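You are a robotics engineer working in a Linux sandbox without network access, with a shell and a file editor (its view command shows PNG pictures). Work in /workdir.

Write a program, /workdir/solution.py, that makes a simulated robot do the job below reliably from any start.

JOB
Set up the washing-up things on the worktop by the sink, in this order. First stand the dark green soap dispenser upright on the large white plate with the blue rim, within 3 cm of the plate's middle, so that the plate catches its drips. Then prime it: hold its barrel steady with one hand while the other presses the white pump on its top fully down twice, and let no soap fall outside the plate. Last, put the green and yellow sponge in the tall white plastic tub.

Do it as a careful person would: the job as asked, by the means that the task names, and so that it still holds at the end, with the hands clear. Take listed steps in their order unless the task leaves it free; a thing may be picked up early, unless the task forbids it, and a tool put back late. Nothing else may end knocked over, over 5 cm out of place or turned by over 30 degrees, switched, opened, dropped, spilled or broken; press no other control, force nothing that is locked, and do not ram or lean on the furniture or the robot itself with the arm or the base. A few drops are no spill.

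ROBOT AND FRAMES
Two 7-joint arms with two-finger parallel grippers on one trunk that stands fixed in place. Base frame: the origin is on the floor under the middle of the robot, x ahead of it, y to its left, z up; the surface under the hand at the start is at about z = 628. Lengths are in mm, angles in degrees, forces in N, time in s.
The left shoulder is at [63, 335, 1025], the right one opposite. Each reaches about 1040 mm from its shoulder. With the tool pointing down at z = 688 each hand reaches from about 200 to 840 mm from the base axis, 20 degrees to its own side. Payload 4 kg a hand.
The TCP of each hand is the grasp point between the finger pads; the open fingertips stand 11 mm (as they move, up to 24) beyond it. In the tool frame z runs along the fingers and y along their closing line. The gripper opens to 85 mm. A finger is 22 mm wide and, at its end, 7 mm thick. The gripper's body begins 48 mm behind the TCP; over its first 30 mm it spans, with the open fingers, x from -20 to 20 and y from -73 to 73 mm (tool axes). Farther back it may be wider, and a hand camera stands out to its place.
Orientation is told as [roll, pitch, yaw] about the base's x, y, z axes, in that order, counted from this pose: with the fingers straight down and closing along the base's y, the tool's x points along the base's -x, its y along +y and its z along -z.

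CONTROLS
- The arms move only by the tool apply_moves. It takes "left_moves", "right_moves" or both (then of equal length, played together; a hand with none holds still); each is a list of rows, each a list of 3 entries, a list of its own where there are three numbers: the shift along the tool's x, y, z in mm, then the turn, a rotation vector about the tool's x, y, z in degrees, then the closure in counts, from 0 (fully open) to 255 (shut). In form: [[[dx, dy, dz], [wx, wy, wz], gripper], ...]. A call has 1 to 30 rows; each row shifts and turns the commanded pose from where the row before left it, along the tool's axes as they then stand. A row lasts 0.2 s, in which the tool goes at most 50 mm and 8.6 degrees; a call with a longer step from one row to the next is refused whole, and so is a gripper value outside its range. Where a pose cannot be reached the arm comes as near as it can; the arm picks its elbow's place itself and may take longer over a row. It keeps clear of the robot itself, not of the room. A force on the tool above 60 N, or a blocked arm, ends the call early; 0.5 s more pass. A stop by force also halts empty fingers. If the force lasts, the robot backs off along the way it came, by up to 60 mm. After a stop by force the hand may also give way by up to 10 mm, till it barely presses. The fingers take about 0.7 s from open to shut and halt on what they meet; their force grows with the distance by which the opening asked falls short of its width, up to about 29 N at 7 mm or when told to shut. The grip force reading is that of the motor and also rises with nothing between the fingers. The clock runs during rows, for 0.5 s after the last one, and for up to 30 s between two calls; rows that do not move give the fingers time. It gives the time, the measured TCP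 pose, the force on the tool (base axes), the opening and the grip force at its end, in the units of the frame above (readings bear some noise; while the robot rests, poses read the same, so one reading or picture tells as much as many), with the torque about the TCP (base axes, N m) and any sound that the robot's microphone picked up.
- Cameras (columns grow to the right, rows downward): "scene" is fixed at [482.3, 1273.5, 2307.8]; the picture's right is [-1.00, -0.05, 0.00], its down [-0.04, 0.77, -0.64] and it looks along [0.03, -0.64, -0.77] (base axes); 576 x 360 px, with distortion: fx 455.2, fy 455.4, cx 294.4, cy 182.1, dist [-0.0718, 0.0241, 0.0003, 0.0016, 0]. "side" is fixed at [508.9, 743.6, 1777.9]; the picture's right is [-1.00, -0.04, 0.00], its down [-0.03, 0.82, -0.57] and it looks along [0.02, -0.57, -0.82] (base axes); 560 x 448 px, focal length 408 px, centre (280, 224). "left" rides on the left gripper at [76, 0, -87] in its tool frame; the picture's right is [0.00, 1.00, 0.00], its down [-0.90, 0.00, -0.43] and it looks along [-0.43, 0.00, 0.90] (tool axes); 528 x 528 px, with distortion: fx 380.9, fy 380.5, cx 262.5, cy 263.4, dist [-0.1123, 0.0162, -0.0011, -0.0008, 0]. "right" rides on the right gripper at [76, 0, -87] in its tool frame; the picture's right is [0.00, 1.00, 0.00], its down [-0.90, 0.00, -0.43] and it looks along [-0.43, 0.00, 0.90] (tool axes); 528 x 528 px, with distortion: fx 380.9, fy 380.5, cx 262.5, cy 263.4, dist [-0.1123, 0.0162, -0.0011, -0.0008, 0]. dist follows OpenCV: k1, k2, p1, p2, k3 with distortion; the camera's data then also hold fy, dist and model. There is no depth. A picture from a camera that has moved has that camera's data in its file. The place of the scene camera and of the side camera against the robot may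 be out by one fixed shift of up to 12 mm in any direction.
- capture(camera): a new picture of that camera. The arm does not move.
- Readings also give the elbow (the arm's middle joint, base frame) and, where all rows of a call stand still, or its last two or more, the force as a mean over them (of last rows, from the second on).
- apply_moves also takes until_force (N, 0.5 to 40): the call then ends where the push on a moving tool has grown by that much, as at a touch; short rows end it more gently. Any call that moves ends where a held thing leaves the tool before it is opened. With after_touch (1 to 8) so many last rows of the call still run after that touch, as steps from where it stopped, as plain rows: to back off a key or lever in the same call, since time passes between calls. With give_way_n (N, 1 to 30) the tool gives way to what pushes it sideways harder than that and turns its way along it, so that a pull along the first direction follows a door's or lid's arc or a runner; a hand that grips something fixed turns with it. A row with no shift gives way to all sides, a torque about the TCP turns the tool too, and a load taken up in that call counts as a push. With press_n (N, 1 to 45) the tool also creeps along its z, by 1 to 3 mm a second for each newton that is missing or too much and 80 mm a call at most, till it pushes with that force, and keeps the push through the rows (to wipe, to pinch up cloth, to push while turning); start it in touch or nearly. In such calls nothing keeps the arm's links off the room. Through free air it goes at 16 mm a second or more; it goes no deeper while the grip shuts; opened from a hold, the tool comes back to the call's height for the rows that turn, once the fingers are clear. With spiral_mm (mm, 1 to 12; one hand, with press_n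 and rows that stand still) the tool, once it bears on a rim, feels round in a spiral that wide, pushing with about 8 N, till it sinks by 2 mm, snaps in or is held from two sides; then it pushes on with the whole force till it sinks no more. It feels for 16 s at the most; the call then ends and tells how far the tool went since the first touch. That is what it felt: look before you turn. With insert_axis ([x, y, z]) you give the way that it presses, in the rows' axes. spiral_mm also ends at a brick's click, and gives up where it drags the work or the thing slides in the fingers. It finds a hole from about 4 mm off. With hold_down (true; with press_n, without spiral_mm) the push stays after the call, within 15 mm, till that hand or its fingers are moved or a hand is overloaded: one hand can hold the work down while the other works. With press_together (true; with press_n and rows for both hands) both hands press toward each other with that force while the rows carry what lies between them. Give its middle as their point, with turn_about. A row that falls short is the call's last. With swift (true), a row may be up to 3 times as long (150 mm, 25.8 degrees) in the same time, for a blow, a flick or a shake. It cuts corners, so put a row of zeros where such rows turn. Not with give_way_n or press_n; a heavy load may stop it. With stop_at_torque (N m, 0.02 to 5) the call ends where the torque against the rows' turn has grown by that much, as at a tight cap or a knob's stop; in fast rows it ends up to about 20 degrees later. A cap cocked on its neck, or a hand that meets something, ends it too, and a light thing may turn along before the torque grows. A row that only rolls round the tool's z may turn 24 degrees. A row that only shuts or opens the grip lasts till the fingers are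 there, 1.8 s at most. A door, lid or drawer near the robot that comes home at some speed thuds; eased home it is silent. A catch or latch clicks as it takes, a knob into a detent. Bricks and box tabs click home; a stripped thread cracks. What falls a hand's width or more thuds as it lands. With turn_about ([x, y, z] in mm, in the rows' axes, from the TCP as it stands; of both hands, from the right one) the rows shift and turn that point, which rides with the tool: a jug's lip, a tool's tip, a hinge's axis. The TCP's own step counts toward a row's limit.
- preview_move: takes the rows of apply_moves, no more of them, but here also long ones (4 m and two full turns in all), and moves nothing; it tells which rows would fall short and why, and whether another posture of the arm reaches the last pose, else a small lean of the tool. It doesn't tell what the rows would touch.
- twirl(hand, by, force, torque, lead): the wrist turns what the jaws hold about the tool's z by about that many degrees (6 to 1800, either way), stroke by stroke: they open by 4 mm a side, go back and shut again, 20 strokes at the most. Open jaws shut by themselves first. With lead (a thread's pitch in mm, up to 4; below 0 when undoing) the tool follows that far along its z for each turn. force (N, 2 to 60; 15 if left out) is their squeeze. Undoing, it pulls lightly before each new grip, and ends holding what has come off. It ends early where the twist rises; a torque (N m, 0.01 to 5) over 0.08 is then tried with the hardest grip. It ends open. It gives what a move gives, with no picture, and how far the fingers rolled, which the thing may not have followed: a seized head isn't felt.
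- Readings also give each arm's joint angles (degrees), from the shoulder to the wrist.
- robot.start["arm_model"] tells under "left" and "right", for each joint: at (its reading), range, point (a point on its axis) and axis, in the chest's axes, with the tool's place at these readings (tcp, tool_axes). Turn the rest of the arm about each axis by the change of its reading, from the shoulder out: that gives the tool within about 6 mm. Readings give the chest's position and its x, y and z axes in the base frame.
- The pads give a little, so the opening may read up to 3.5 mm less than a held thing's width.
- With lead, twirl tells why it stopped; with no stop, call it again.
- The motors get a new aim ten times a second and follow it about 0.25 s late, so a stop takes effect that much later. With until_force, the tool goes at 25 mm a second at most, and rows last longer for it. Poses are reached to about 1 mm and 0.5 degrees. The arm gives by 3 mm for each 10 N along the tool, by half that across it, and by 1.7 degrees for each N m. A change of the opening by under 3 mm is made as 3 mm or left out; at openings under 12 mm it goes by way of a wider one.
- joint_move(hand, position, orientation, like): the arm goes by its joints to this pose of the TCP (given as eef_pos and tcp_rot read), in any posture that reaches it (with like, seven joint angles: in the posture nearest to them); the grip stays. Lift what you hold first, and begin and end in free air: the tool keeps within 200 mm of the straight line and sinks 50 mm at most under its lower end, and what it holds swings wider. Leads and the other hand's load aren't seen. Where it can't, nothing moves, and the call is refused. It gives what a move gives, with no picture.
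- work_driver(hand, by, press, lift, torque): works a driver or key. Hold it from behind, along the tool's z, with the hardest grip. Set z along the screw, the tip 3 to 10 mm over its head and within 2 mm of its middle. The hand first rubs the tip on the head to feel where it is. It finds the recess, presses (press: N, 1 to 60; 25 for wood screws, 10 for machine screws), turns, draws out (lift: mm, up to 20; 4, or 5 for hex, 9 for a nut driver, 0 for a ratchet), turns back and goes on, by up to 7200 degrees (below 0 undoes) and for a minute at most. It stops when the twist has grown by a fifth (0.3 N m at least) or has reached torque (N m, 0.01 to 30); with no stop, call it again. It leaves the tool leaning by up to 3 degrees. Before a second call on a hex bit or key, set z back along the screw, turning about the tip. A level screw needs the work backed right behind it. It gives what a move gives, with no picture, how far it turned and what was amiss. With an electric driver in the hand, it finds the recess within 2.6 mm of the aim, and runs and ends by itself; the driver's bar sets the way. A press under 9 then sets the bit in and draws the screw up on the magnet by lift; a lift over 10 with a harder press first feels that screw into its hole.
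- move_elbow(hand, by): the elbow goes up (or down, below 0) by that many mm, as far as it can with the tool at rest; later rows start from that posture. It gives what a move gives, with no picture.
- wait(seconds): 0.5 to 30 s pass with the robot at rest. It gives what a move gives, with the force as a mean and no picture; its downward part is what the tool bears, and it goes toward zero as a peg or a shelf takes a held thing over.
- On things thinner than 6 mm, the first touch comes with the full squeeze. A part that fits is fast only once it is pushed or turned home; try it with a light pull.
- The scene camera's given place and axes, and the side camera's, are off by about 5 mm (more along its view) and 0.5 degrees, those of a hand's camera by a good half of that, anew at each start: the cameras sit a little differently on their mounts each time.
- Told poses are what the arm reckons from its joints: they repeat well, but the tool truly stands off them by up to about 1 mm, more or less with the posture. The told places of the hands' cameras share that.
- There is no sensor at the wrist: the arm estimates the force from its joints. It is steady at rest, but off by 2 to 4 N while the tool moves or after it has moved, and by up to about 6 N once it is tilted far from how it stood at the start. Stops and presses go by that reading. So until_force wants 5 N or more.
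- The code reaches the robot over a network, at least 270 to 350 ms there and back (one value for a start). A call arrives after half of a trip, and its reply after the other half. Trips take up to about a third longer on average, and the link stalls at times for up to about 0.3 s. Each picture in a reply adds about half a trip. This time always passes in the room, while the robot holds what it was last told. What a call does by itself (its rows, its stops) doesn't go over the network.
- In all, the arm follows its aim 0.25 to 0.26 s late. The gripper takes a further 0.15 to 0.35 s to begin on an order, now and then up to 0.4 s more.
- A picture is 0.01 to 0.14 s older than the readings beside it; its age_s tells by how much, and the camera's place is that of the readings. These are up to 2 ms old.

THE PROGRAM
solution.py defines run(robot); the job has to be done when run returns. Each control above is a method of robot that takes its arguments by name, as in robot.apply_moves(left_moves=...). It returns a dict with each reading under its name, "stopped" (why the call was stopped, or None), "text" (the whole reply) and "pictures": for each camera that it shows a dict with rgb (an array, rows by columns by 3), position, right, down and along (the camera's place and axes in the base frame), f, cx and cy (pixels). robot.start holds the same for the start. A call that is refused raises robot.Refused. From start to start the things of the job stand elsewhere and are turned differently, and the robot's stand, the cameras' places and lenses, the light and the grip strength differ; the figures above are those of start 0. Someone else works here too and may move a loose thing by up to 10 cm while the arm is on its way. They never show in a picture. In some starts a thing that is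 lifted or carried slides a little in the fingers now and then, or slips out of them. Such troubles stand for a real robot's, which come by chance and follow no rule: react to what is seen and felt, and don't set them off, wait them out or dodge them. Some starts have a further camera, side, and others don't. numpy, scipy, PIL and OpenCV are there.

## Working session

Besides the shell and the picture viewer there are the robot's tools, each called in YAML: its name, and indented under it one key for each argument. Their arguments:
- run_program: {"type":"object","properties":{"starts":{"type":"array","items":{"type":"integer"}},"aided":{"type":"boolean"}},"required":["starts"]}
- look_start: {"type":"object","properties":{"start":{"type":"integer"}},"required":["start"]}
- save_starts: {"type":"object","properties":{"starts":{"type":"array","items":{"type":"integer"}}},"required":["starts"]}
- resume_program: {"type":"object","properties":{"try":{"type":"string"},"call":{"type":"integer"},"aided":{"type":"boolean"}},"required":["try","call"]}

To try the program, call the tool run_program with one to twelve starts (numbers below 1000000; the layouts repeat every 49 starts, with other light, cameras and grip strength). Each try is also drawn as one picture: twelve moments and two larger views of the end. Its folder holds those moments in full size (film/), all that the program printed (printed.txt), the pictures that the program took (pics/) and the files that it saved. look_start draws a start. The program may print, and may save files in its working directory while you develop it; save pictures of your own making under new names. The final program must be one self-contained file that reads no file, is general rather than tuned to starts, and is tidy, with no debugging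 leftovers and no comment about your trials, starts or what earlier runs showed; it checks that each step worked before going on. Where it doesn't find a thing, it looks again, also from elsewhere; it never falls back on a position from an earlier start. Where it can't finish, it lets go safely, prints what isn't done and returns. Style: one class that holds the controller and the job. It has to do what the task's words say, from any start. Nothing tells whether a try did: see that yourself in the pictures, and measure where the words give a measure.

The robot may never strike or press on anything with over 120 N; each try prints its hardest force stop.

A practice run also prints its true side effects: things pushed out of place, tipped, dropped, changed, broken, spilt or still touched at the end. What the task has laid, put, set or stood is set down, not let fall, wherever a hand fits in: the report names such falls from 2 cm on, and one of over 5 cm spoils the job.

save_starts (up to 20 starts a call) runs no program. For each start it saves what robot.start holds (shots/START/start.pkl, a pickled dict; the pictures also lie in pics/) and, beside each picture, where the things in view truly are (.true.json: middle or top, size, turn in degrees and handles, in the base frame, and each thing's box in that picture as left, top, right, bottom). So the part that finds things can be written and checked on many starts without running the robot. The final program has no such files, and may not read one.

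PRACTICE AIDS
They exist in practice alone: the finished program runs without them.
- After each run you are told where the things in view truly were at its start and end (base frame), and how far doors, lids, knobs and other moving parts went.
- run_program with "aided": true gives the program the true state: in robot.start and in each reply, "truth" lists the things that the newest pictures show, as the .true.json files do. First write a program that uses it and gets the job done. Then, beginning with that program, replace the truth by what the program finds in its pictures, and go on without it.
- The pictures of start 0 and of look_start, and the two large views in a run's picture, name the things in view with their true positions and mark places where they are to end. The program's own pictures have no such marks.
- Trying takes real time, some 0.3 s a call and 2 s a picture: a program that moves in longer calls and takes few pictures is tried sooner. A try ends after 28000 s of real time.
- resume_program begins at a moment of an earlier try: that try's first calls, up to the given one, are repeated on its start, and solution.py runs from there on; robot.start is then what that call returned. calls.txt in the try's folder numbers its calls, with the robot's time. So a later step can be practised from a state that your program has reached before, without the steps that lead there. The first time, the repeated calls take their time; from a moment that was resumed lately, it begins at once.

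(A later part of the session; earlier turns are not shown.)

View /workdir/out/a.png

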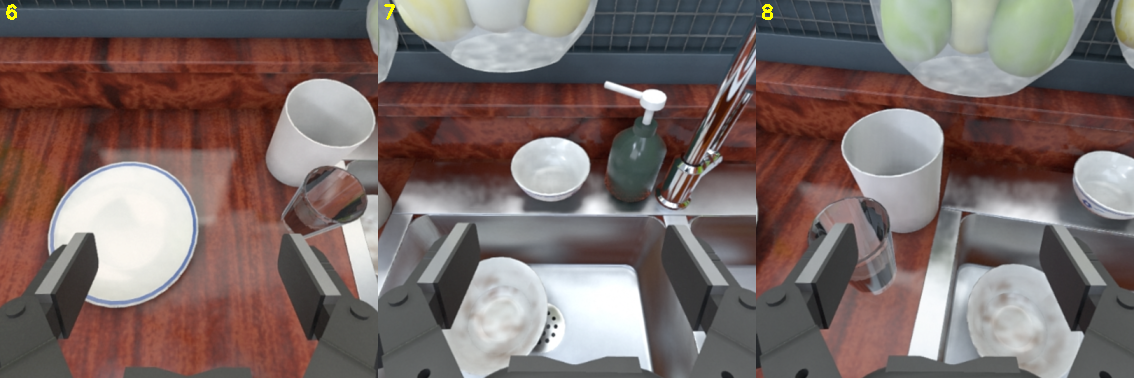

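```bash
cd /workdir && ls && wc -l src/* && cat src/00_head.py src/10_kin.py src/20_room.py
```

```text
out
pics
runs
shots
solution.py
src
start0
tools
  105 src/00_head.py
  140 src/10_kin.py
  124 src/20_room.py
  212 src/30_move.py
  172 src/40_see.py
  121 src/45_find.py
  484 src/50_job.py
 1358 total
"""Sets up the washing-up things: dispenser on the plate, two pump strokes, sponge in the tub.

Lengths are in mm and angles in degrees, in the robot's base frame. A hand's pose is five numbers:
x, y, z of the TCP, the heading of the side that carries the camera, and the lean of the fingers
from straight down toward that heading. The closing line thus always lies level.
"""
import itertools

import cv2
import numpy as np
from scipy import ndimage, optimize
from scipy.spatial.transform import Rotation

HANDS = ("left", "right")
OPEN = 85.0
CAMERA = (76, 0, -87)

# The things. Outlines are (radius, height over the foot).
WORKTOP = 810.0
BARREL = ((36, 0), (38, 3), (38, 86), (15, 110))
COLLAR = ((13.8, 108), (13.8, 122))
STEM = ((5, 123), (5, 149))
HEAD = ((14.4, 149.5), (14.4, 160))
NOZZLE_LENGTH, NOZZLE_HEIGHT, NOZZLE_RADIUS, STROKE = 65.0, 153.5, 4.2, 14.0
PLATE_RADIUS, PLATE_HEIGHT, PLATE_FLOOR = 110.0, 27.0, 8.0
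TUB, TUB_FLOOR = ((47.5, 0), (57.5, 130)), 5.0
GLASS = ((31, 0), (41, 118))
BOWL = ((25, 0), (48, 25), (58, 56))
SPONGE = np.array([93.0, 62.5, 32.0])
VESSELS = {"plate": (((55, 0), (PLATE_RADIUS, PLATE_HEIGHT - 2), (PLATE_RADIUS, PLATE_HEIGHT)), "china"),
           "tub": (TUB, "white"), "glass": (GLASS, "glass"), "bowl": (BOWL, "china")}

# The robot's own column, and the space that the hands keep out of until they have seen what is in it.
TRUNK = (-70, 0, 90, 0, 1750)
UNSEEN = (((150, -1500, 0), (1500, 1500, WORKTOP + 165)), ((640, -1500, 0), (1500, 1500, 2000)))

# The kitchen's fixtures, measured from the point of the worktop's front edge that is in line with
# the sink's left side. Boxes are two corners; posts are x, y, radius, foot, top.
SILL = 566.0
BOXES = (((-30, 0, -810), (700, 1500, 0)), ((-30, -1500, -810), (700, 0, 4)),
         ((SILL, -1500, 0), (700, 1500, 115)), ((624, -1500, 0), (900, 1500, 900)), ((380, 665, 0), (700, 1500, 260)))
POSTS = ((499, -421, 25, 0, 15), (499, -421, 19, 0, 100), (499, -421, 14, 0, 400),
         (524, -459, 25, 50, 190), (459, -452, 22, 330, 440), (419, -482, 22, 360, 450),
         (379, -514, 22, 340, 440), (341, -544, 22, 290, 400))
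BAGS = ((494, 6, 63, 230, 650), (494, -54, 63, 230, 650), (494, -4, 40, 199, 230), (494, -44, 40, 199, 230),
        (493, -180, 62, 255, 630), (493, -224, 62, 255, 630), (493, -184, 38, 226, 255), (493, -220, 38, 226, 255))
BASIN = ((90, -800), (462, -29))
LEDGE = 4.0
WORK_AREA, LEDGE_AREA = ((0, 0), (570, 630)), ((450, -420), (570, 0))

# Where the hands look from at first, measured likewise, as poses.
LOOKOUTS = (("left", (170, 460, 380, 0, 28)), ("left", (240, 240, 290, 0, 50)),
            ("right", (300, -260, 230, 0, 64)), ("right", (290, -40, 230, 10, 64)))
# Where they search for a lost thing: hand, place and slant of the view.
SEARCH = (("left", (230, 200), 10), ("left", (230, 450), 10), ("left", (420, 180), 35), ("right", (470, -60), 50),
          ("right", (480, -280), 50), ("left", (420, 430), 35))
# Side grips on the barrel as lean, height over the foot and how much they are disliked.
BARREL_GRIPS = ((80, 68, 0), (70, 64, 15), (87, 78, 25), (60, 62, 60))
STAND_OFF = 75.0
# Farther from its shoulder than this, an arm sinks under the dispenser's weight.
LOADED_REACH = 955.0
# Room is left under a carried thing for it to slide this far in the fingers.
SLIDE_ROOM = 10.0
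# Grips on the lying sponge as lean and the further lean that stands it up, and how far it is squeezed.
SPONGE_GRIPS = ((-20, 90), (-38, 90), (48, -90))
SQUEEZE = 12.5
MOST_SETBACKS = 4

# Pictures are redrawn for this pinhole camera. MOUNTS are the shifts that a hand's camera may have
# against its told place, and PAD_EDGES the edges of an open finger that show which it is.
PICTURE = 600
PINHOLE = np.array([[380, 0, PICTURE / 2], [0, 380, PICTURE / 2], [0, 0, 1.0]])
MOUNTS = np.array(list(itertools.product(np.arange(-7, 7.1, 0.5), repeat=3)))
PAD_EDGES = (((11, 49.5, -24), (11, 48.9, 6)), ((11, 43.9, -24), (11, 43.9, 6)),
             ((11, 44.5, 8.2), (11, 48.5, 8.2)), ((11, 44.5, -26.5), (11, 48.5, -26.5)),
             ((-11, 42.6, -24), (-11, 42.6, 7)), ((-6, 42.6, 11), (6, 42.6, 11)))


class Setback(Exception):
    """A step did not go as planned."""


class WashingUp:
    """The controller and the job."""

    def __init__(self, robot):
        self.robot = robot
        self.state = robot.start
        self.random = np.random.default_rng(0)
        self.arms = {hand: self.read_arm(hand) for hand in HANDS}
        self.asked_gap = {hand: OPEN for hand in HANDS}
        self.mount_score = {hand: -1e-6 * np.linalg.norm(MOUNTS, axis=1) for hand in HANDS}
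        self.casts = {hand: [] for hand in HANDS}
        self.corner = None
        self.bags = []
        self.things = {}
        self.last_view = {}
        self.clutter = None
        self.held = {}
        self.fetched = False
        self.on_plate = False
        self.strokes = 0
        self.stowed = False
        self.setbacks = 0

    # ------------------------------------------------------------------ poses and kinematics

    @staticmethod
    def level(heading):
        """The level unit vector with this heading."""
        angle = np.radians(heading)
        return np.stack([np.cos(angle), np.sin(angle), np.zeros_like(angle)], -1)

    @staticmethod
    def wrap(angle):
        return (angle + 180) % 360 - 180

    @classmethod
    def axes(cls, pose):
        """The tool's axes, as columns, for poses."""
        ahead, lean = cls.level(pose[..., 3]), np.radians(pose[..., 4:5])
        x = ahead * np.cos(lean) + np.array([0, 0, 1]) * np.sin(lean)
        z = ahead * np.sin(lean) - np.array([0, 0, 1]) * np.cos(lean)
        return np.stack([x, np.cross(z, x), z], -1)

    @classmethod
    def shifted(cls, pose, ahead=0.0, aside=0.0, up=0.0, turn=0.0):
        """Poses moved along their heading, to the left of it and upward, then turned about the vertical."""
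        moved = np.array(pose, float)
        moved[..., :3] += cls.level(moved[..., 3]) * np.asarray(ahead)[..., None]
        moved[..., :3] += cls.level(moved[..., 3] + 90) * np.asarray(aside)[..., None]
        moved[..., 2] += up
        moved[..., 3] += turn
        return moved

    @staticmethod
    def spread(corners, steps):
        """Evenly spaced points along straight legs between the corners (second axis from the end)."""
        share = np.arange(1, steps + 1)[:, None] / steps
        legs = corners[..., :-1, None, :] * (1 - share) + corners[..., 1:, None, :] * share
        return np.concatenate([corners[..., :1, :], legs.reshape(*corners.shape[:-2], -1, corners.shape[-1])], -2)

    @staticmethod
    def choices(*options):
        """Every combination of the options, as one array for each option."""
        return np.array(list(itertools.product(*options)), float).T

    def tool(self, hand):
        """The measured place and axes of a tool."""
        turn = Rotation.from_euler("xyz", self.state[f"{hand}_tcp_rot"], degrees=True).as_matrix()
        return np.array(self.state[f"{hand}_eef_pos"], float), turn @ np.diag([-1.0, 1, -1])

    def pose(self, hand):
        place, axes = self.tool(hand)
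        heading = np.degrees(np.arctan2(axes[0, 1], -axes[1, 1]))
        return np.array([*place, heading, np.degrees(np.arctan2(axes[2, 0], -axes[2, 2]))])

    def joints(self, hand):
        return np.array(self.state[f"{hand}_joint angles"], float)

    def gap(self, hand):
        return min(self.state[f"{hand}_finger_gap"], OPEN)

    def read_arm(self, hand):
        """An arm's model in the base frame, restated for all joints at zero."""
        model, chest = self.state["arm_model"][hand], np.array(self.state["chest axes"]).T
        origin, direction = np.array(self.state["chest position"]), np.array(model["axis"]) @ chest.T
        arm = {"point": np.array(model["point"]) @ chest.T + origin, "tcp": chest @ model["tcp"] + origin,
               "axis": direction / np.linalg.norm(direction, axis=1, keepdims=True),
               "axes": Rotation.from_matrix(chest @ np.array(model["tool_axes"]).T).as_matrix(),
               "range": np.array(model["range"])}
        arm["tcp"], arm["axes"], arm["point"], arm["axis"] = self.forward(arm, -np.array(model["at"]))
        return arm

    @staticmethod
    def forward(arm, joints):
        """The tool's place and axes and each joint's point and axis, for any stack of postures."""
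        turn = np.broadcast_to(np.eye(3), joints.shape[:-1] + (3, 3))
        shift, points, directions = np.zeros(joints.shape[:-1] + (3,)), [], []
        for point, axis, angle in zip(arm["point"], arm["axis"], np.moveaxis(np.radians(joints), -1, 0)):
            points.append(turn @ point + shift)
            directions.append(turn @ axis)
            skew, angle = np.cross(np.eye(3), axis), np.asarray(angle)[..., None, None]
            turn = turn @ (np.eye(3) + np.sin(angle) * skew + (1 - np.cos(angle)) * (skew @ skew))
            shift = points[-1] - turn @ point
        return turn @ arm["tcp"] + shift, turn @ arm["axes"], np.stack(points, -2), np.stack(directions, -2)

    def settle(self, hand, joints, pose, rounds):
        """Brings postures to poses with the least joint motion, as the arm does. Also gives the miss."""
        wanted = self.axes(pose)
        for left in range(rounds, -1, -1):
            place, axes, points, directions = self.forward(self.arms[hand], joints)
            miss = np.concatenate([pose[..., :3] - place, 150 * np.cross(axes, wanted, axis=-2).sum(-1)], -1)
            if not left:
                return joints, np.linalg.norm(miss, axis=-1)
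            effect = np.concatenate([np.cross(directions, place[..., None, :] - points), 300 * directions], -1)
            pull = np.linalg.solve(np.swapaxes(effect, -1, -2) @ effect + 60 * np.eye(6), miss[..., None])
            step = np.degrees(effect @ pull)[..., 0]
            joints = joints + step / np.maximum(1, np.abs(step).max(-1, keepdims=True) / 25)

    def posture(self, hand, pose, swivel, flipped):
        """The joints for poses, with the elbow swung outward by swivel and the wrist either way round."""
        arm, axes = self.arms[hand], self.axes(pose)
        shoulder, elbow, wrist = arm["point"][[1, 3, 5]]
        upper, fore = np.linalg.norm(elbow - shoulder), np.linalg.norm(wrist - elbow)
        line = pose[..., :3] - axes[..., 2] * np.linalg.norm(arm["tcp"] - wrist) - shoulder
        span = np.linalg.norm(line, axis=-1, keepdims=True)
        line, span = line / span, np.clip(span, upper - fore + 1, upper + fore - 1)
        side = np.cross([0, 0, 1], line)
        side /= np.linalg.norm(side, axis=-1, keepdims=True)
        swing = np.radians(np.asarray(swivel) * np.sign(shoulder[1]))[..., None]
        bulge = np.cross(line, side) * np.cos(swing) + side * np.sin(swing)
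        along = (span ** 2 + upper ** 2 - fore ** 2) / (2 * span)
        first = (line * along + bulge * np.sqrt(upper ** 2 - along ** 2)) / upper
        second, hinge = (line * span - first * upper) / fore, np.cross(bulge, line)

        def ball_joint(turn, other_way):
            middle = np.arccos(np.clip(turn[..., 2, 2], -1, 1))
            outer = np.arctan2(turn[..., 1, 2], turn[..., 0, 2]), np.arctan2(turn[..., 2, 1], -turn[..., 2, 0])
            angles = np.degrees(np.stack([outer[0], middle, outer[1]], -1))
            return np.where(other_way(angles)[..., None], self.wrap(angles * [1, -1, 1] + [180, 0, 180]), angles)

        links = [np.stack([np.cross(hinge, link), hinge, link], -1) for link in (first, second)]
        joints = np.concatenate([
            ball_joint(links[0], lambda angles: np.abs(angles[..., 2]) > 110),
            np.degrees(np.arccos(np.sum(first * second, -1, keepdims=True))),
            ball_joint(np.swapaxes(links[1], -1, -2) @ axes @ arm["axes"].T,
                       lambda angles: (np.abs(angles[..., 0]) > 90) != flipped)], -1)
        return self.settle(hand, joints * np.sign(arm["axis"].sum(1)), pose, 3)[0]

    def follow(self, hand, joints, path):
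        """The postures that the arm goes through along paths, and how far each is from being workable."""
        postures, misses = [], []
        for pose in np.moveaxis(path, -2, 0):
            joints, miss = self.settle(hand, joints, pose, 3)
            postures.append(joints)
            misses.append(miss)
        postures = np.stack(postures, -2)
        return postures, np.maximum(np.stack(misses, -1) - 1, 0) + np.maximum(3 - self.slack(hand, postures), 0)

    def slack(self, hand, joints):
        """How far postures are from the nearest joint limit."""
        low, high = self.arms[hand]["range"].T
        return np.minimum(joints - low, high - joints).min(-1)

    # ------------------------------------------------------------------ keeping clear

    @staticmethod
    def fingertip(gap):
        """How far the fingertips stand beyond the TCP."""
        return 24 - 13 * (gap / OPEN) ** 2.7

    @classmethod
    def hand_balls(cls, gap):
        """The gripper, its camera and the wrist as balls (x, y, z, radius) in the tool frame."""
        tip = cls.fingertip(gap)
        knuckle, crank = np.array([gap / 2 + 21.5, tip - 49]), np.array([57 + gap / 14, -68 - gap / 6])
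        balls = [(0, 0, -64, 18), (0, 0, -122, 42), (0, 0, -160, 42), (0, 0, -205, 45), (0, 0, -255, 48),
                 (0, 0, -309, 56), (84, 0, -97, 21), (56, 0, -114, 10), (62, 0, -155, 21)]
        for side in (-1, 1):
            balls += [(x, side * (gap / 2 + 6.5), tip - back, 7) for x in (-5, 5) for back in (6, 18, 30)]
            balls += [(x, *(knuckle + (crank - knuckle) * share) * [side, 1], 11.5)
                      for x in (-6, 6) for share in (0, 0.33, 0.67, 1)]
            balls += [(0, side * 24, -72, 21), (62, side * 30, -155, 21)]
            balls += [(-42, side * 9, z, 18) for z in (-92, -107)]
        return np.array(balls, float)

    @staticmethod
    def placed(balls, place, axes):
        """Balls given in the tool frame, in the base frame."""
        centres = place[..., None, :] + balls[..., :3] @ np.swapaxes(axes, -1, -2)
        return np.concatenate([centres, np.broadcast_to(balls[..., 3:], centres.shape[:-1] + (1,))], -1)

    def arm_balls(self, hand, joints):
        points = self.forward(self.arms[hand], joints)[2]
        centres = self.spread(points[..., [1, 3, 5], :], 5)[..., 2:-1, :]
        return np.concatenate([centres, np.full(centres.shape[:-1] + (1,), 56.0)], -1)

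    def hand_with_load(self, hand):
        """A hand as it is now and what it holds, as balls in the tool frame."""
        balls, (place, axes) = self.hand_balls(self.gap(hand)), self.tool(hand)
        if hand not in self.held:
            return balls
        load = self.balls_of(self.held[hand]["name"])
        load = np.concatenate([load, load[load[:, 2] <= np.median(load[:, 2])] - (0, 0, SLIDE_ROOM, 0)])
        return np.concatenate([balls, self.placed(load, -place @ axes, axes.T)])

    def body(self, hand, joints):
        """The whole arm with its hand, as balls."""
        place, axes = self.forward(self.arms[hand], joints)[:2]
        return np.concatenate([self.placed(self.hand_balls(self.gap(hand)), place, axes), self.arm_balls(hand, joints)], -2)

    def balls_of(self, name):
        """The dispenser or the sponge as balls, where it was last seen."""
        thing = self.things[name]
        if name == "sponge":
            centres = self.choices(np.linspace(-37, 37, 6), (-22, 0, 22), (-7, 7)).T
            return self.placed(np.insert(centres, 3, 10, 1), thing["place"], thing["axes"])
        balls = [(0, 0, 38, 38), (0, 0, 64, 38), (0, 0, 86, 29), (0, 0, 115, 16), (0, 0, 148, 16)]
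        balls += [(along, 0, NOZZLE_HEIGHT, 6) for along in (25, 37, 49, 60)]
        balls += [(*(28 * self.level(heading)[:2]), 10, 11) for heading in np.arange(0, 360, 45.0)]
        return self.placed(np.array(balls, float), thing["place"], thing["axes"])

    def posts_of(self, name):
        """A thing as upright posts: x, y, radius, foot and top."""
        thing = self.things[name]
        x, y, foot = thing["place"]
        if name in VESSELS:
            radius, height = VESSELS[name][0][-1]
            return [(x, y, radius, foot, foot + height)]
        if name == "dispenser" and thing["axes"][2, 2] > 0.9:
            spout = thing["place"] + np.outer((25, 38, 50, 61), thing["axes"][:, 0])
            return ([(x, y, 38, foot, foot + 92), (x, y, 27, foot, foot + 104), (x, y, 15, foot, foot + 160)]
                    + [(*point[:2], 6, foot + 148, foot + 158) for point in spout])
        balls = self.balls_of(name)[:9] if name == "dispenser" else self.placed(
            np.insert(self.choices((-30, 0, 30), (-15, 15), (0,)).T, 3, 18, 1), thing["place"], thing["axes"])
        return [(x, y, radius, z - radius, z + radius) for x, y, z, radius in balls]

    def obstacles(self, hand, without=()):
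        """What a hand has to keep clear of: boxes, upright posts, the tub, and the other arm as balls.

        Things can be left out by name, and so can the "bags", the "worktop" and the other "arm".
        """
        other = HANDS[hand == "left"]
        room = {"boxes": list(UNSEEN), "posts": [TRUNK], "tubs": [],
                "balls": [] if "arm" in without else self.body(other, self.joints(other))}
        if self.corner is not None:
            room["boxes"] = [*np.add(BOXES[("worktop" in without):], (*self.corner, WORKTOP)), *UNSEEN[:self.clutter is None]]
            room["posts"] += [*np.add(POSTS, (*self.corner, 0, WORKTOP, WORKTOP)), *(self.clutter or ())]
            room["posts"] += [] if "bags" in without else self.bags
        for name in sorted(set(self.things) - set(without) - {self.held.get(hand, {}).get("name")}):
            if name == "tub":
                room["tubs"].append(self.things[name]["place"])
            else:
                room["posts"] += self.posts_of(name)
        return room

    @staticmethod
    def clearance(balls, room):
        """The least distance between any of the balls and the room."""
        x, y, z, radius = np.moveaxis(balls.astype(np.float32), -1, 0)
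        least = np.full(x.shape, 1000, np.float32)

        def listed(kind):
            return np.array(room.get(kind, ()), float).tolist()

        def outside(*gaps):
            inside = np.minimum(np.maximum.reduce(gaps), 0)
            return inside + np.sqrt(sum(np.maximum(gap, 0) ** 2 for gap in gaps))

        for low, high in listed("boxes"):
            least = np.minimum(least, outside(*(np.maximum(a - v, v - b) for v, a, b in zip((x, y, z), low, high))))
        for px, py, size, foot, top in listed("posts"):
            sideways = np.sqrt((x - px) ** 2 + (y - py) ** 2) - size
            least = np.minimum(least, outside(sideways, np.maximum(foot - z, z - top)))
        for px, py, foot in listed("tubs"):
            wall = np.interp(z - foot, *np.array(TUB).T[::-1]) - 1.5
            sideways = np.abs(np.sqrt((x - px) ** 2 + (y - py) ** 2) - wall) - 1.5
            least = np.minimum(least, outside(sideways, z - foot - TUB[-1][1]))
        low, high = ([bound(values) for values in (x, y, z)] for bound in (np.min, np.max))
        for px, py, pz, size in listed("balls"):
            if np.all(np.abs(np.clip((px, py, pz), low, high) - (px, py, pz)) < size + 110):
                least = np.minimum(least, np.sqrt((x - px) ** 2 + (y - py) ** 2 + (z - pz) ** 2) - size - 6)
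        return (least - radius).min(-1)

    def bag_push(self, balls):
        """How far balls come within a finger's width of the hanging bags, which swing aside when brushed."""
        return np.maximum(8 - self.clearance(balls, {"posts": self.bags}), 0)
```

```bash
cd /workdir && cat src/30_move.py
```

```text
    # ------------------------------------------------------------------ planning and moving

    def choose(self, hand, corners, shape, room, cost, wanted, least, after=None):
        """The best of candidate paths (a stack of lists of poses) for a hand whose shape is given as balls.

        Gives its cost, the posture to begin it in and its poses. The cost is infinite if the arm can follow
        no path that has the least clearance. The paths that suit the hand best are tried first.
        """
        paths = self.spread(corners, 4)
        shoulder, wrist = self.arms[hand]["point"][[1, 5]]
        span = np.linalg.norm(paths[..., :3] - 309.5 * self.axes(paths)[..., 2] - shoulder, axis=-1)
        cost = cost + 0.5 * np.maximum(span.max(-1) - 690, 0)
        near = (span.max(-1) < np.linalg.norm(wrist - shoulder) - 2) & (span.min(-1) > 255) & (cost < np.inf)
        corners, paths, cost = corners[near], paths[near], cost[near]
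        best = np.inf, None, None
        if near.any():
            balls = self.placed(shape, paths[..., :3], self.axes(paths))
            clear = self.clearance(balls, room).min(-1)
            cost = cost + 10 * np.maximum(wanted - clear, 0) ** 1.3 + 4 * self.bag_push(balls).max(-1)
            order = [index for index in np.argsort(cost) if clear[index] >= least][:400]
            for batch in (order[first:first + 50] for first in range(0, len(order), 50)):
                if cost[batch[0]] + 30 < best[0]:
                    postures, strain = self.strain(hand, corners[batch], room, after)
                    best = min(best, *zip(cost[batch] + strain, postures, corners[batch]), key=lambda plan: plan[0])
        return best

    def strain(self, hand, corners, room, after):
        """For each path, the best posture to begin it in and how awkward that is for the arm.

        A hand that holds something has to get there in one sweep from where it is, or from after: a pose and a posture.
        """
        after = (self.pose(hand), self.joints(hand)) if hand in self.held else after
        swivel, flipped = np.zeros((2, 1)) if after else self.choices((-25, 0, 25, 50), (0, 1))
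        first = np.repeat(corners[:, :1], len(swivel), 1)
        if after:
            lead = self.spread(np.stack(np.broadcast_arrays(after[0], first), -2), 16)
            begin = self.follow(hand, np.tile(after[1], (len(first), 1, 1)), lead)[0][..., -1, :]
        else:
            begin = self.posture(hand, first, swivel, flipped > 0)
        steps = max(4, int(np.abs(np.diff(corners[..., 3:], axis=1)).max(initial=0) / 12))
        postures, faults = self.follow(hand, begin, self.spread(corners, steps)[:, None])
        clear = self.clearance(self.arm_balls(hand, postures), room).min(-1)
        strain = (2 * np.maximum(20 - self.slack(hand, postures).min(-1), 0) + 0.1 * np.abs(swivel) + 15 * flipped
                  + 0.1 * np.abs(postures[..., 0, [2, 4]]).sum(-1) + 2 * np.maximum(40 - clear, 0)
                  + 0.5 * np.abs(np.diff(postures, axis=-2)).max((-1, -2), initial=0))
        strain[(faults.max(-1) > 0) | (clear < 8)] = np.inf
        return postures[np.arange(len(corners)), strain.argmin(1), 0], strain.min(1)

    @staticmethod
    def cheapest(plans, complaint):
        """The best of plans that each begin with their cost."""
        best = min(plans, key=lambda plan: plan[0], default=(np.inf,))
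        if best[0] == np.inf:
            raise Setback(complaint)
        return best

    def route(self, start, goal, scatter, judge):
        """The cheapest way found from start to goal, straight or by two corners.

        judge takes a stack of densely sampled ways and gives their costs and their faults.
        """
        straight = self.spread(np.array([start, goal]), 3)
        cost, fault = judge(self.spread(straight[None], 9))
        best, lowest, faulty = straight[[0, -1]], cost[0] + 200 * fault[0], fault[0]
        if lowest < 5:
            return best
        for attempt in range(4):
            middle, width = straight[1:3], np.array([scatter, scatter]) * (1 + attempt / 2)
            for _ in range(9):
                ways = np.repeat(straight[None], 70, 0)
                ways[:, 1:3] = middle + width * self.random.normal(size=(70, *width.shape))
                cost, fault = judge(self.spread(ways, 9))
                lengths = np.linalg.norm(np.diff(ways, axis=1) / np.maximum(scatter, 1), axis=-1).sum(1)
                cost = cost + 200 * fault + 5 * lengths - 5 * np.linalg.norm((goal - start) / np.maximum(scatter, 1))
                order = np.argsort(cost)
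                if cost[order[0]] < lowest:
                    best, lowest, faulty = ways[order[0]], cost[order[0]], fault[order[0]]
                middle, width = ways[order[:8], 1:3].mean(0), 0.4 * width + 0.6 * ways[order[:8], 1:3].std(0)
            if not faulty:
                return best
        raise Setback("no clear way for the arm")

    @staticmethod
    def crowding(clear, wanted):
        """Cost and fault of ways, from the clearance along them. A way's ends excuse what is next to them."""
        index = np.arange(clear.shape[-1])
        owed = np.minimum(clear[:, :1] + 3 * index, clear[:, -1:] + 3 * index[::-1]) - 2
        return (0.3 * np.maximum(np.minimum(owed, wanted) - clear, 0).sum(-1),
                np.maximum(np.minimum(owed, 0.3 * wanted) - clear, 0).sum(-1))

    def call(self, control, **arguments):
        """Works one of the robot's controls, keeps track of what the hands hold and tells why it was stopped."""
        try:
            self.state = getattr(self.robot, control)(**arguments)
        except self.robot.Refused as refusal:
            raise Setback(f"{control} was refused: {refusal}") from None
        for hand, hold in self.held.items():
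            self.things[hold["name"]] = self.in_hand(hand, hold["slip"])
        return self.state["stopped"]

    def travel(self, hand, goal):
        """Takes an empty hand through free air into a posture."""
        room, start = self.obstacles(hand), self.joints(hand)
        if np.abs(goal - start).max() < 1:
            return

        def judge(ways):
            cost, fault = self.crowding(self.clearance(self.body(hand, ways), room), 45)
            return cost, fault + np.maximum(-self.slack(hand, ways)[:, 1:], 0).sum(-1)

        way = self.route(start, goal, np.array([15, 15, 15, 15, 20, 20, 25.0]), judge)
        for leg in zip(way, way[1:]):
            for joints in self.spread(np.array(leg), int(np.abs(leg[1] - leg[0]).max() / 70) + 1)[1:]:
                place, axes = self.forward(self.arms[hand], joints)[:2]
                angles = Rotation.from_matrix(axes @ np.diag([-1.0, 1, -1])).as_euler("xyz", degrees=True)
                stopped = self.call("joint_move", hand=hand, position=place.tolist(), orientation=angles.tolist(),
                                    like=joints.tolist())
                if stopped or np.linalg.norm(self.tool(hand)[0] - place) > 8:
                    raise Setback(f"the {hand} arm did not get through ({stopped})")

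    def go_to(self, hand, poses, cost):
        """Takes an empty hand to the best of the poses that it can reach with room to spare."""
        plan = self.choose(hand, poses[:, None], self.hand_with_load(hand), self.obstacles(hand), cost, 30, 10)
        self.travel(hand, self.cheapest([plan], f"no free place for the {hand} hand")[1])

    def counts(self, hand):
        return int(np.clip(round(np.interp(self.asked_gap[hand], (0, 24.8, 52, OPEN), (255, 180, 100, 0))), 0, 255))

    def rows(self, hand, path):
        """The rows that take a tool from where it is through poses."""
        (place, axes), rows = self.tool(hand), []
        for pose, turned in zip(path, self.axes(path)):
            turn = Rotation.from_matrix(axes.T @ turned).as_rotvec(degrees=True)
            rows.append([((pose[:3] - place) @ axes).tolist(), turn.tolist(), self.counts(hand)])
            place, axes = pose[:3], turned
        return {f"{hand}_moves": rows}

    def slide(self, hand, *corners, pace=20.0, **options):
        """Moves a tool in straight legs, pace mm a row. Tells whether an until_force touch ended it.

        A loaded arm sags, so what is left of the way at its end is asked for once more.
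        """
        way = np.array([self.pose(hand), *corners])
        way[1:, 3] += 360 * np.round((way[0, 3] - way[1, 3]) / 360)
        path = []
        for leg in zip(way, way[1:]):
            change = leg[1] - leg[0]
            steps = int(max(np.linalg.norm(change[:3]) / pace, np.abs(change[3:]).sum() / 4)) + 1
            path.extend(self.spread(np.array(leg), steps)[1:])
        for part in [*np.array_split(path, (len(path) + 14) // 15), way[-1:]]:
            stopped = self.call("apply_moves", **self.rows(hand, part), **options)
            if stopped and "as much as was asked" in stopped:
                return True
            place, axes = self.tool(hand)
            miss = np.linalg.norm(place - part[-1, :3])
            if stopped or miss > 22 or np.trace(axes.T @ self.axes(part[-1])) < 2.99:
                raise Setback(f"the {hand} hand did not get through ({stopped or 'it fell short'})")
            if miss < 3 and np.allclose(part[-1], way[-1]):
                break
        return False

    def nudge(self, hand, rise, pace):
        """Moves a tool's aim up or down, whatever holds the tool back."""
        steps = int(np.ceil(abs(rise) / pace))
        row = [(self.tool(hand)[1][2] * rise / steps).tolist(), [0, 0, 0], self.counts(hand)]
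        stopped = self.call("apply_moves", **{f"{hand}_moves": [row] * steps})
        if stopped:
            raise Setback(f"the {hand} hand was stopped ({stopped})")

    def set_gap(self, hand, gap):
        """Drives the fingers to an opening and gives the opening that they stop at."""
        self.asked_gap[hand] = gap
        self.call("apply_moves", **{f"{hand}_moves": [[[0, 0, 0], [0, 0, 0], self.counts(hand)]]})
        return self.gap(hand)

    def rate_ways(self, hand, ways):
        """Along ways that begin where the hand is: clearance from the room and from the bags, and how unworkable each is."""
        room = self.obstacles(hand, without=["bags"])
        postures, faults = self.follow(hand, np.tile(self.joints(hand), (len(ways), 1)), ways)
        balls = np.concatenate([self.placed(self.hand_with_load(hand), ways[..., :3], self.axes(ways)),
                                self.arm_balls(hand, postures)], -2)
        return self.clearance(balls, room), self.clearance(balls, {"posts": self.bags}), faults[:, 1:].sum(-1)

    def overreach(self, hand, pose):
        """How far poses lie beyond the reach of a loaded arm."""
        return np.maximum(np.linalg.norm(pose[..., :2] - self.arms[hand]["point"][1, :2], axis=-1) - LOADED_REACH, 0)

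    def carry(self, hand, goal):
        """Takes a held thing to a pose, as low as it can and over the worktop rather than the basin."""
        start, basin = self.pose(hand), self.corner + np.array(BASIN)

        def judge(ways):
            clear, spare, faults = self.rate_ways(hand, ways)
            cost, fault = np.add(self.crowding(clear, 22), self.crowding(spare, 30))
            steps = np.linalg.norm(np.diff(ways[..., :3], axis=1), axis=-1)
            exposed = np.all((ways[..., :2] > basin[0]) & (ways[..., :2] < basin[1]), -1) | (ways[..., 0] < self.corner[0] + 30)
            high = np.maximum(ways[..., 2] - max(start[2], goal[2]), 0)
            cost += self.overreach(hand, ways).sum(-1)
            return cost + (steps * (0.06 * exposed + 0.001 * high)[:, 1:]).sum(-1), fault + faults

        self.slide(hand, *self.route(start, goal, np.array([70, 70, 25, 20, 4.0]), judge))

    def back_off(self, hand):
        """Draws an empty hand straight out of wherever it is."""
        ahead, aside, up = self.choices((0, -40, -80), (-30, 0, 30), (0, 25, 70, 120))
        start = np.tile(self.pose(hand), (len(up), 1))
        ways = self.spread(np.stack([start, self.shifted(start, ahead, aside, up)], 1), 12)
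        clear, spare, faults = self.rate_ways(hand, ways)
        if clear[0, 0] < 20 or spare[0, 0] < 8:
            cost = 10 * np.maximum(clear[:, 0] - clear.min(1), 0) + 100 * faults
            cost -= np.minimum(clear[:, -1], 30) + np.minimum(spare[:, -1], 8)
            self.slide(hand, ways[np.argmin(cost + 0.05 * np.abs(aside) + 0.02 * (up - ahead)), -1], pace=12)
```

```bash
cd /workdir && sed -n 1,260p src/50_job.py
```

```text
    # ------------------------------------------------------------------ looking around

    def survey(self):
        """Finds the worktop's corner and everything that stands on the worktop."""
        views = [self.view(hand, self.robot.start["pictures"][hand]) for hand in HANDS if self.state is self.robot.start]
        for y in (130, -30, 290):
            self.go_to("left", np.array([[430.0, y, WORKTOP + 380, 0, 28]]), 0)
            views.append(self.look("left"))
            if self.find_corner(views):
                break
        else:
            raise Setback("the worktop's edges were not found")
        ahead, rise = self.choices((0, -30, 30, 60), (0, 20, 40))
        for hand, pose in LOOKOUTS:
            poses = np.tile(np.add(pose, (*self.corner, WORKTOP, 0, 0)), (len(rise), 1))
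            self.go_to(hand, self.shifted(poses, ahead, 0, rise), np.abs(ahead) + rise)
            views.append(self.look(hand))
        self.find_corner(views)
        missing = [name for name in ("plate", "dispenser", "tub", "sponge", "glass", "bowl") if not self.find(name, views)]
        for view in self.search() if missing else ():
            views.append(view)
            missing = [name for name in missing if not self.find(name, views)]
            if not missing:
                break
        self.find_clutter(views)

    def look_at(self, hand, point, slant=15.0, distance=330.0):
        """A view of a point, from about this far and this far off the vertical."""
        heading = np.degrees(np.arctan2(*(point - self.arms[hand]["point"][1])[1::-1]))
        turn, tilt, farther = self.choices(range(-90, 91, 15), (0, 12, -12, 25), (0, -40, 40, 90))
        poses = np.stack([*np.broadcast_arrays(*point, heading + turn), slant + tilt + 15], -1)
        axes, (ahead, down) = self.axes(poses), (np.sin(np.radians(slant + tilt)), np.cos(np.radians(slant + tilt)))
        poses = self.shifted(poses, -(distance + farther) * ahead, 0, (distance + farther) * down)
        poses[:, :3] -= axes @ CAMERA
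        self.go_to(hand, poses, 0.4 * np.abs(turn) + 2 * np.abs(tilt) + 0.4 * np.abs(farther))
        return self.look(hand)

    def search(self):
        """Views of the worktop and the sink's ledge from further places, one by one."""
        for hand, spot, slant in SEARCH:
            try:
                if hand not in self.held:
                    yield self.look_at(hand, np.add((*spot, 50), (*self.corner, WORKTOP)), slant, 380)
            except Setback:
                continue

    def locate(self, name, hand, **how):
        """Finds a thing afresh: where it was last seen, and failing that anywhere by the sink."""
        if name in self.things:
            point = self.things[name]["place"] + (0, 0, 60 * (name in ("dispenser", "tub")))
            if self.find(name, [self.look_at(hand, point, **how)]):
                return
        views = []
        for view in self.search():
            views.append(view)
            if self.find(name, views):
                return
        raise Setback(f"the {name} was not found")

    def still_there(self, name, hand, within=12):
        """Measures a thing's place again from where a hand is and tells whether it is about where it was."""
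        before = self.things[name]
        return self.find(name, [self.look(hand)]) and np.linalg.norm(self.things[name]["place"] - before["place"]) < within

    # ------------------------------------------------------------------ holding

    def take_hold(self, hand, name, asked, expected):
        """Closes the fingers on a thing and checks by their opening and force that they have it."""
        self.set_gap(hand, asked)
        (place, axes), thing = self.tool(hand), self.things[name]
        self.held[hand] = {"name": name, "gap": expected, "rest": self.pose(hand), "slip": np.zeros(3),
                           "offset": (thing["place"] - place) @ axes, "turn": axes.T @ thing["axes"]}
        if abs(self.gap(hand) - expected) > 5 or not self.holds(hand):
            del self.held[hand]
            raise Setback(f"the {hand} hand missed the {name}")

    def holds(self, hand):
        return self.gap(hand) > self.held[hand]["gap"] - 12 and self.state[f"{hand}_grip_force"] > 1.5

    def in_hand(self, hand, slip):
        """Where a held thing is, after a slip along the tool's x and z and about its y."""
        hold, (place, axes) = self.held[hand], self.tool(hand)
        turn = axes @ Rotation.from_euler("y", slip[2], degrees=True).as_matrix()
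        return {"place": place + axes @ (slip[0], 0, slip[1]) + turn @ hold["offset"], "axes": turn @ hold["turn"]}

    def check_hold(self, hand):
        """Makes sure that a hand still has what it took, and sees how far that has slid in the fingers."""
        hold = self.held[hand]
        if not self.holds(hand):
            raise Setback(f"the {hold['name']} has slipped out of the {hand} hand")
        score, slip = self.fit([self.look(hand)], lambda *slip: self.parts(hold["name"], self.in_hand(hand, slip))[:5],
                               [hold["slip"]], (4, 4, 5))
        if score > 0.5:
            hold["slip"], self.things[hold["name"]] = slip, self.in_hand(hand, slip)

    def hang(self, hand):
        """How far a held thing reaches down below the TCP."""
        name = self.held[hand]["name"]
        return self.pose(hand)[2] - min(points[:, 2].min() for points, _ in self.parts(name, self.things[name]))

    def let_go(self, hand, gap=OPEN):
        self.held.pop(hand, None)
        self.set_gap(hand, gap)

    def set_down(self, hand, floor):
        """Lowers a held thing till its underside is at this height, or till it is twice felt to stand."""
        goal, height = self.pose(hand), np.inf
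        goal[2] = floor + self.hang(hand)
        while self.slide(hand, goal, pace=2.5, until_force=6) and self.pose(hand)[2] < height - 1:
            height = self.pose(hand)[2]

    def put_back(self, hand):
        """Sets what a hand holds down where it was taken from or, if it is nearly down already, on the spot."""
        rest, pose = self.held[hand]["rest"], self.pose(hand)
        if np.linalg.norm((rest - pose)[:2]) > 10 and pose[2] - self.hang(hand) > WORKTOP + PLATE_HEIGHT - 7:
            self.carry(hand, self.shifted(rest, up=24))
        self.set_down(hand, WORKTOP - 1)

    # ------------------------------------------------------------------ the dispenser

    def nozzle(self):
        return np.degrees(np.arctan2(*self.things["dispenser"]["axes"][1::-1, 0]))

    def barrel_grip(self, foot, grip, room, cost_of, short=(0,), after=None):
        """The best way for the right hand in from the side to a barrel: cost, first posture and poses."""
        heading, back = self.choices(np.arange(-90, 121, 5), short)
        poses = self.shifted(np.stack(np.broadcast_arrays(*foot[:2], foot[2] + grip[1], heading, grip[0]), -1), -2 - back)
        corners = np.stack([self.shifted(poses, -STAND_OFF), poses, self.shifted(poses, up=12)], 1)
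        cost = cost_of(heading) + grip[2] + back ** 2
        return self.choose("right", corners, self.hand_balls(OPEN), room, cost, 12, -2, after)

    def pump_room(self, *without):
        """The right hand's obstacles, with only the pump left of the dispenser."""
        room = self.obstacles("right", ["dispenser", "bags", *without])
        room["posts"] += self.posts_of("dispenser")[2:]
        return room

    def grip_over_plate(self, grip, after=None):
        """The best side grip at the plate's middle."""
        return self.barrel_grip(self.ground(*self.things["plate"]["place"][:2]), grip,
                                self.obstacles("right", ["dispenser", "bags", "arm"]),
                                lambda heading: 0.2 * np.abs(heading - 40), (0, 4, 8, 12, 17, 22), after)

    def grip_barrel(self, way, posture):
        """Takes the right hand to the start of a way in, aims it afresh and shuts it on the barrel."""
        self.travel("right", posture)
        before = self.things["dispenser"]
        if not self.still_there("dispenser", "right", 20):
            raise Setback("the dispenser is no longer where it was")
        across = self.level(way[0, 3] + 90)
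        shift = across * ((self.things["dispenser"]["place"] - before["place"]) @ across)
        self.things["dispenser"] = {**before, "place": before["place"] + shift}
        way = way[:2] + (*shift, 0, 0)
        self.slide("right", self.shifted(way[0], 10), way[1], pace=10)
        self.take_hold("right", "dispenser", 0, 73.5)

    def watch_plate(self):
        """Looks down on the plate with the left hand and notes whether the dispenser stands in its middle."""
        for _ in range(2):
            before = self.things.get("plate")
            self.locate("plate", "left", slant=0, distance=440)
            if before and np.linalg.norm(self.things["plate"]["place"] - before["place"]) < 20:
                break
        found = self.find_on_plate(self.last_view["left"])
        if found:
            self.things["dispenser"] = found
        self.on_plate = bool(found) and np.linalg.norm((found["place"] - self.things["plate"]["place"])[:2]) < 27
        return self.on_plate

    def check_plate(self):
        if not self.watch_plate():
            raise Setback("the dispenser does not stand in the plate's middle")

    def lift_dispenser(self):
        """Lifts the dispenser, drawing it out from under the lip of the window sill if need be."""
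        rest = self.pose("right")
        rest[0] -= max(self.things["dispenser"]["place"][0] + BARREL[1][0] + 6 - self.corner[0] - SILL, 0)
        self.held["right"]["rest"] = rest
        self.slide("right", self.shifted(rest, up=4), self.shifted(rest, up=16), pace=4)

    def lower_onto_plate(self, grip):
        """Brings the held dispenser to the plate's middle. Tells whether the plate stayed there meanwhile.

        The arm cannot hover at the end of its reach, so to a far plate it comes down the plate's slope.
        """
        self.check_hold("right")
        plan = self.grip_over_plate((grip[0], self.hang("right"), 0))
        rest = self.cheapest([plan], "the plate is out of the right hand's reach")[2][1]
        back, hover = self.overreach("right", rest), PLATE_HEIGHT - PLATE_FLOOR + 22
        ramp = [self.shifted(rest, -back, 0, hover)]
        if back:
            ramp += [self.shifted(rest, -back, 0, min(10 + back / 3, hover)), self.shifted(rest, up=7)]
        self.carry("right", ramp[0])
        if not self.still_there("plate", "left"):
            return False
        self.check_hold("right")
        if back:
            slid = WORKTOP + PLATE_FLOOR + self.hang("right") - rest[2]
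            self.slide("right", *self.shifted(ramp[1:], up=slid), pace=5)
        self.set_down("right", WORKTOP + PLATE_FLOOR - 5)
        if not self.still_there("plate", "left"):
            self.slide("right", *ramp[::-1], pace=5)
            return False
        return True

    def stand_dispenser(self):
        """Carries the dispenser to the middle of the plate and sets it down."""
        if self.watch_plate():
            return
        if self.fetched or "dispenser" not in self.things:
            self.locate("dispenser", "right", slant=52, distance=320)
            self.watch_plate()
        self.fetched = True
        plans = []
        for grip in BARREL_GRIPS:
            cost, posture, way = self.barrel_grip(self.things["dispenser"]["place"], grip, self.pump_room(),
                                                  lambda heading: 0.3 * np.abs(heading - 15))
            if cost < np.inf:
                plans.append((cost + self.grip_over_plate(grip, (way[0], posture))[0], grip, way, posture))
        _, grip, way, posture = self.cheapest(plans, "no way to take the dispenser to the plate")
        self.grip_barrel(way, posture)
        self.lift_dispenser()
        for _ in range(4):
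            if self.lower_onto_plate(grip):
                break
        else:
            raise Setback("the plate does not stay under the dispenser")
        self.let_go("right")
        self.slide("right", self.shifted(self.pose("right"), -STAND_OFF, 0, 2), pace=12)
        self.check_plate()

    def turn_dispenser(self, wanted):
        """Takes the dispenser by its head with the left hand and turns its nozzle toward a heading."""
        head, owed = self.things["dispenser"]["place"] + (0, 0, HEAD[1][1]), self.wrap(wanted - self.nozzle())
        askew, lean, turn = self.choices(np.add.outer((0, 180), (-24, 0, 24)).ravel(), (0, 15, 30),
                                         np.add.outer((0, -360 * np.sign(owed)), np.arange(-90, 91, 15)).ravel() + owed)
        poses = np.stack(np.broadcast_arrays(*head, self.wrap(self.nozzle() + askew), lean), -1)
        poses[:, :3] -= self.axes(poses)[..., 2] * 14 + (0, 0, 5)
        corners = np.stack([self.shifted(poses, up=45), poses, self.shifted(poses, up=6, turn=turn),
                            self.shifted(poses, up=45, turn=turn)], 1)
        left = np.abs(self.wrap(owed - turn))
        cost = np.where((left < abs(owed) - 10) & (np.abs(turn) < 200), 1.5 * np.maximum(left - 15, 0), np.inf)
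        cost += 0.2 * np.abs(turn) + 0.5 * lean + 0.4 * np.abs(self.wrap(2 * askew))
        plan = self.choose("left", corners, self.hand_balls(55), self.obstacles("left", ["dispenser", "bags"]), cost, 15, 4)
        _, posture, way = self.cheapest([plan], "no way to turn the dispenser")
        self.travel("left", posture)
        self.set_gap("left", 55)
        self.slide("left", way[1], pace=8)
        self.take_hold("left", "dispenser", 0, 28.5)
        self.slide("left", self.shifted(way[1], up=7), pace=2)
        self.slide("left", way[2])
        self.slide("left", self.shifted(way[2], up=-6.5), pace=2)
        self.let_go("left", 55)
        self.slide("left", way[3], pace=10)
        self.set_gap("left", OPEN)

    def hold_barrel(self):
        """Grips the barrel with the right hand so that the nozzle points away from that hand."""
        def misfit(heading):
```

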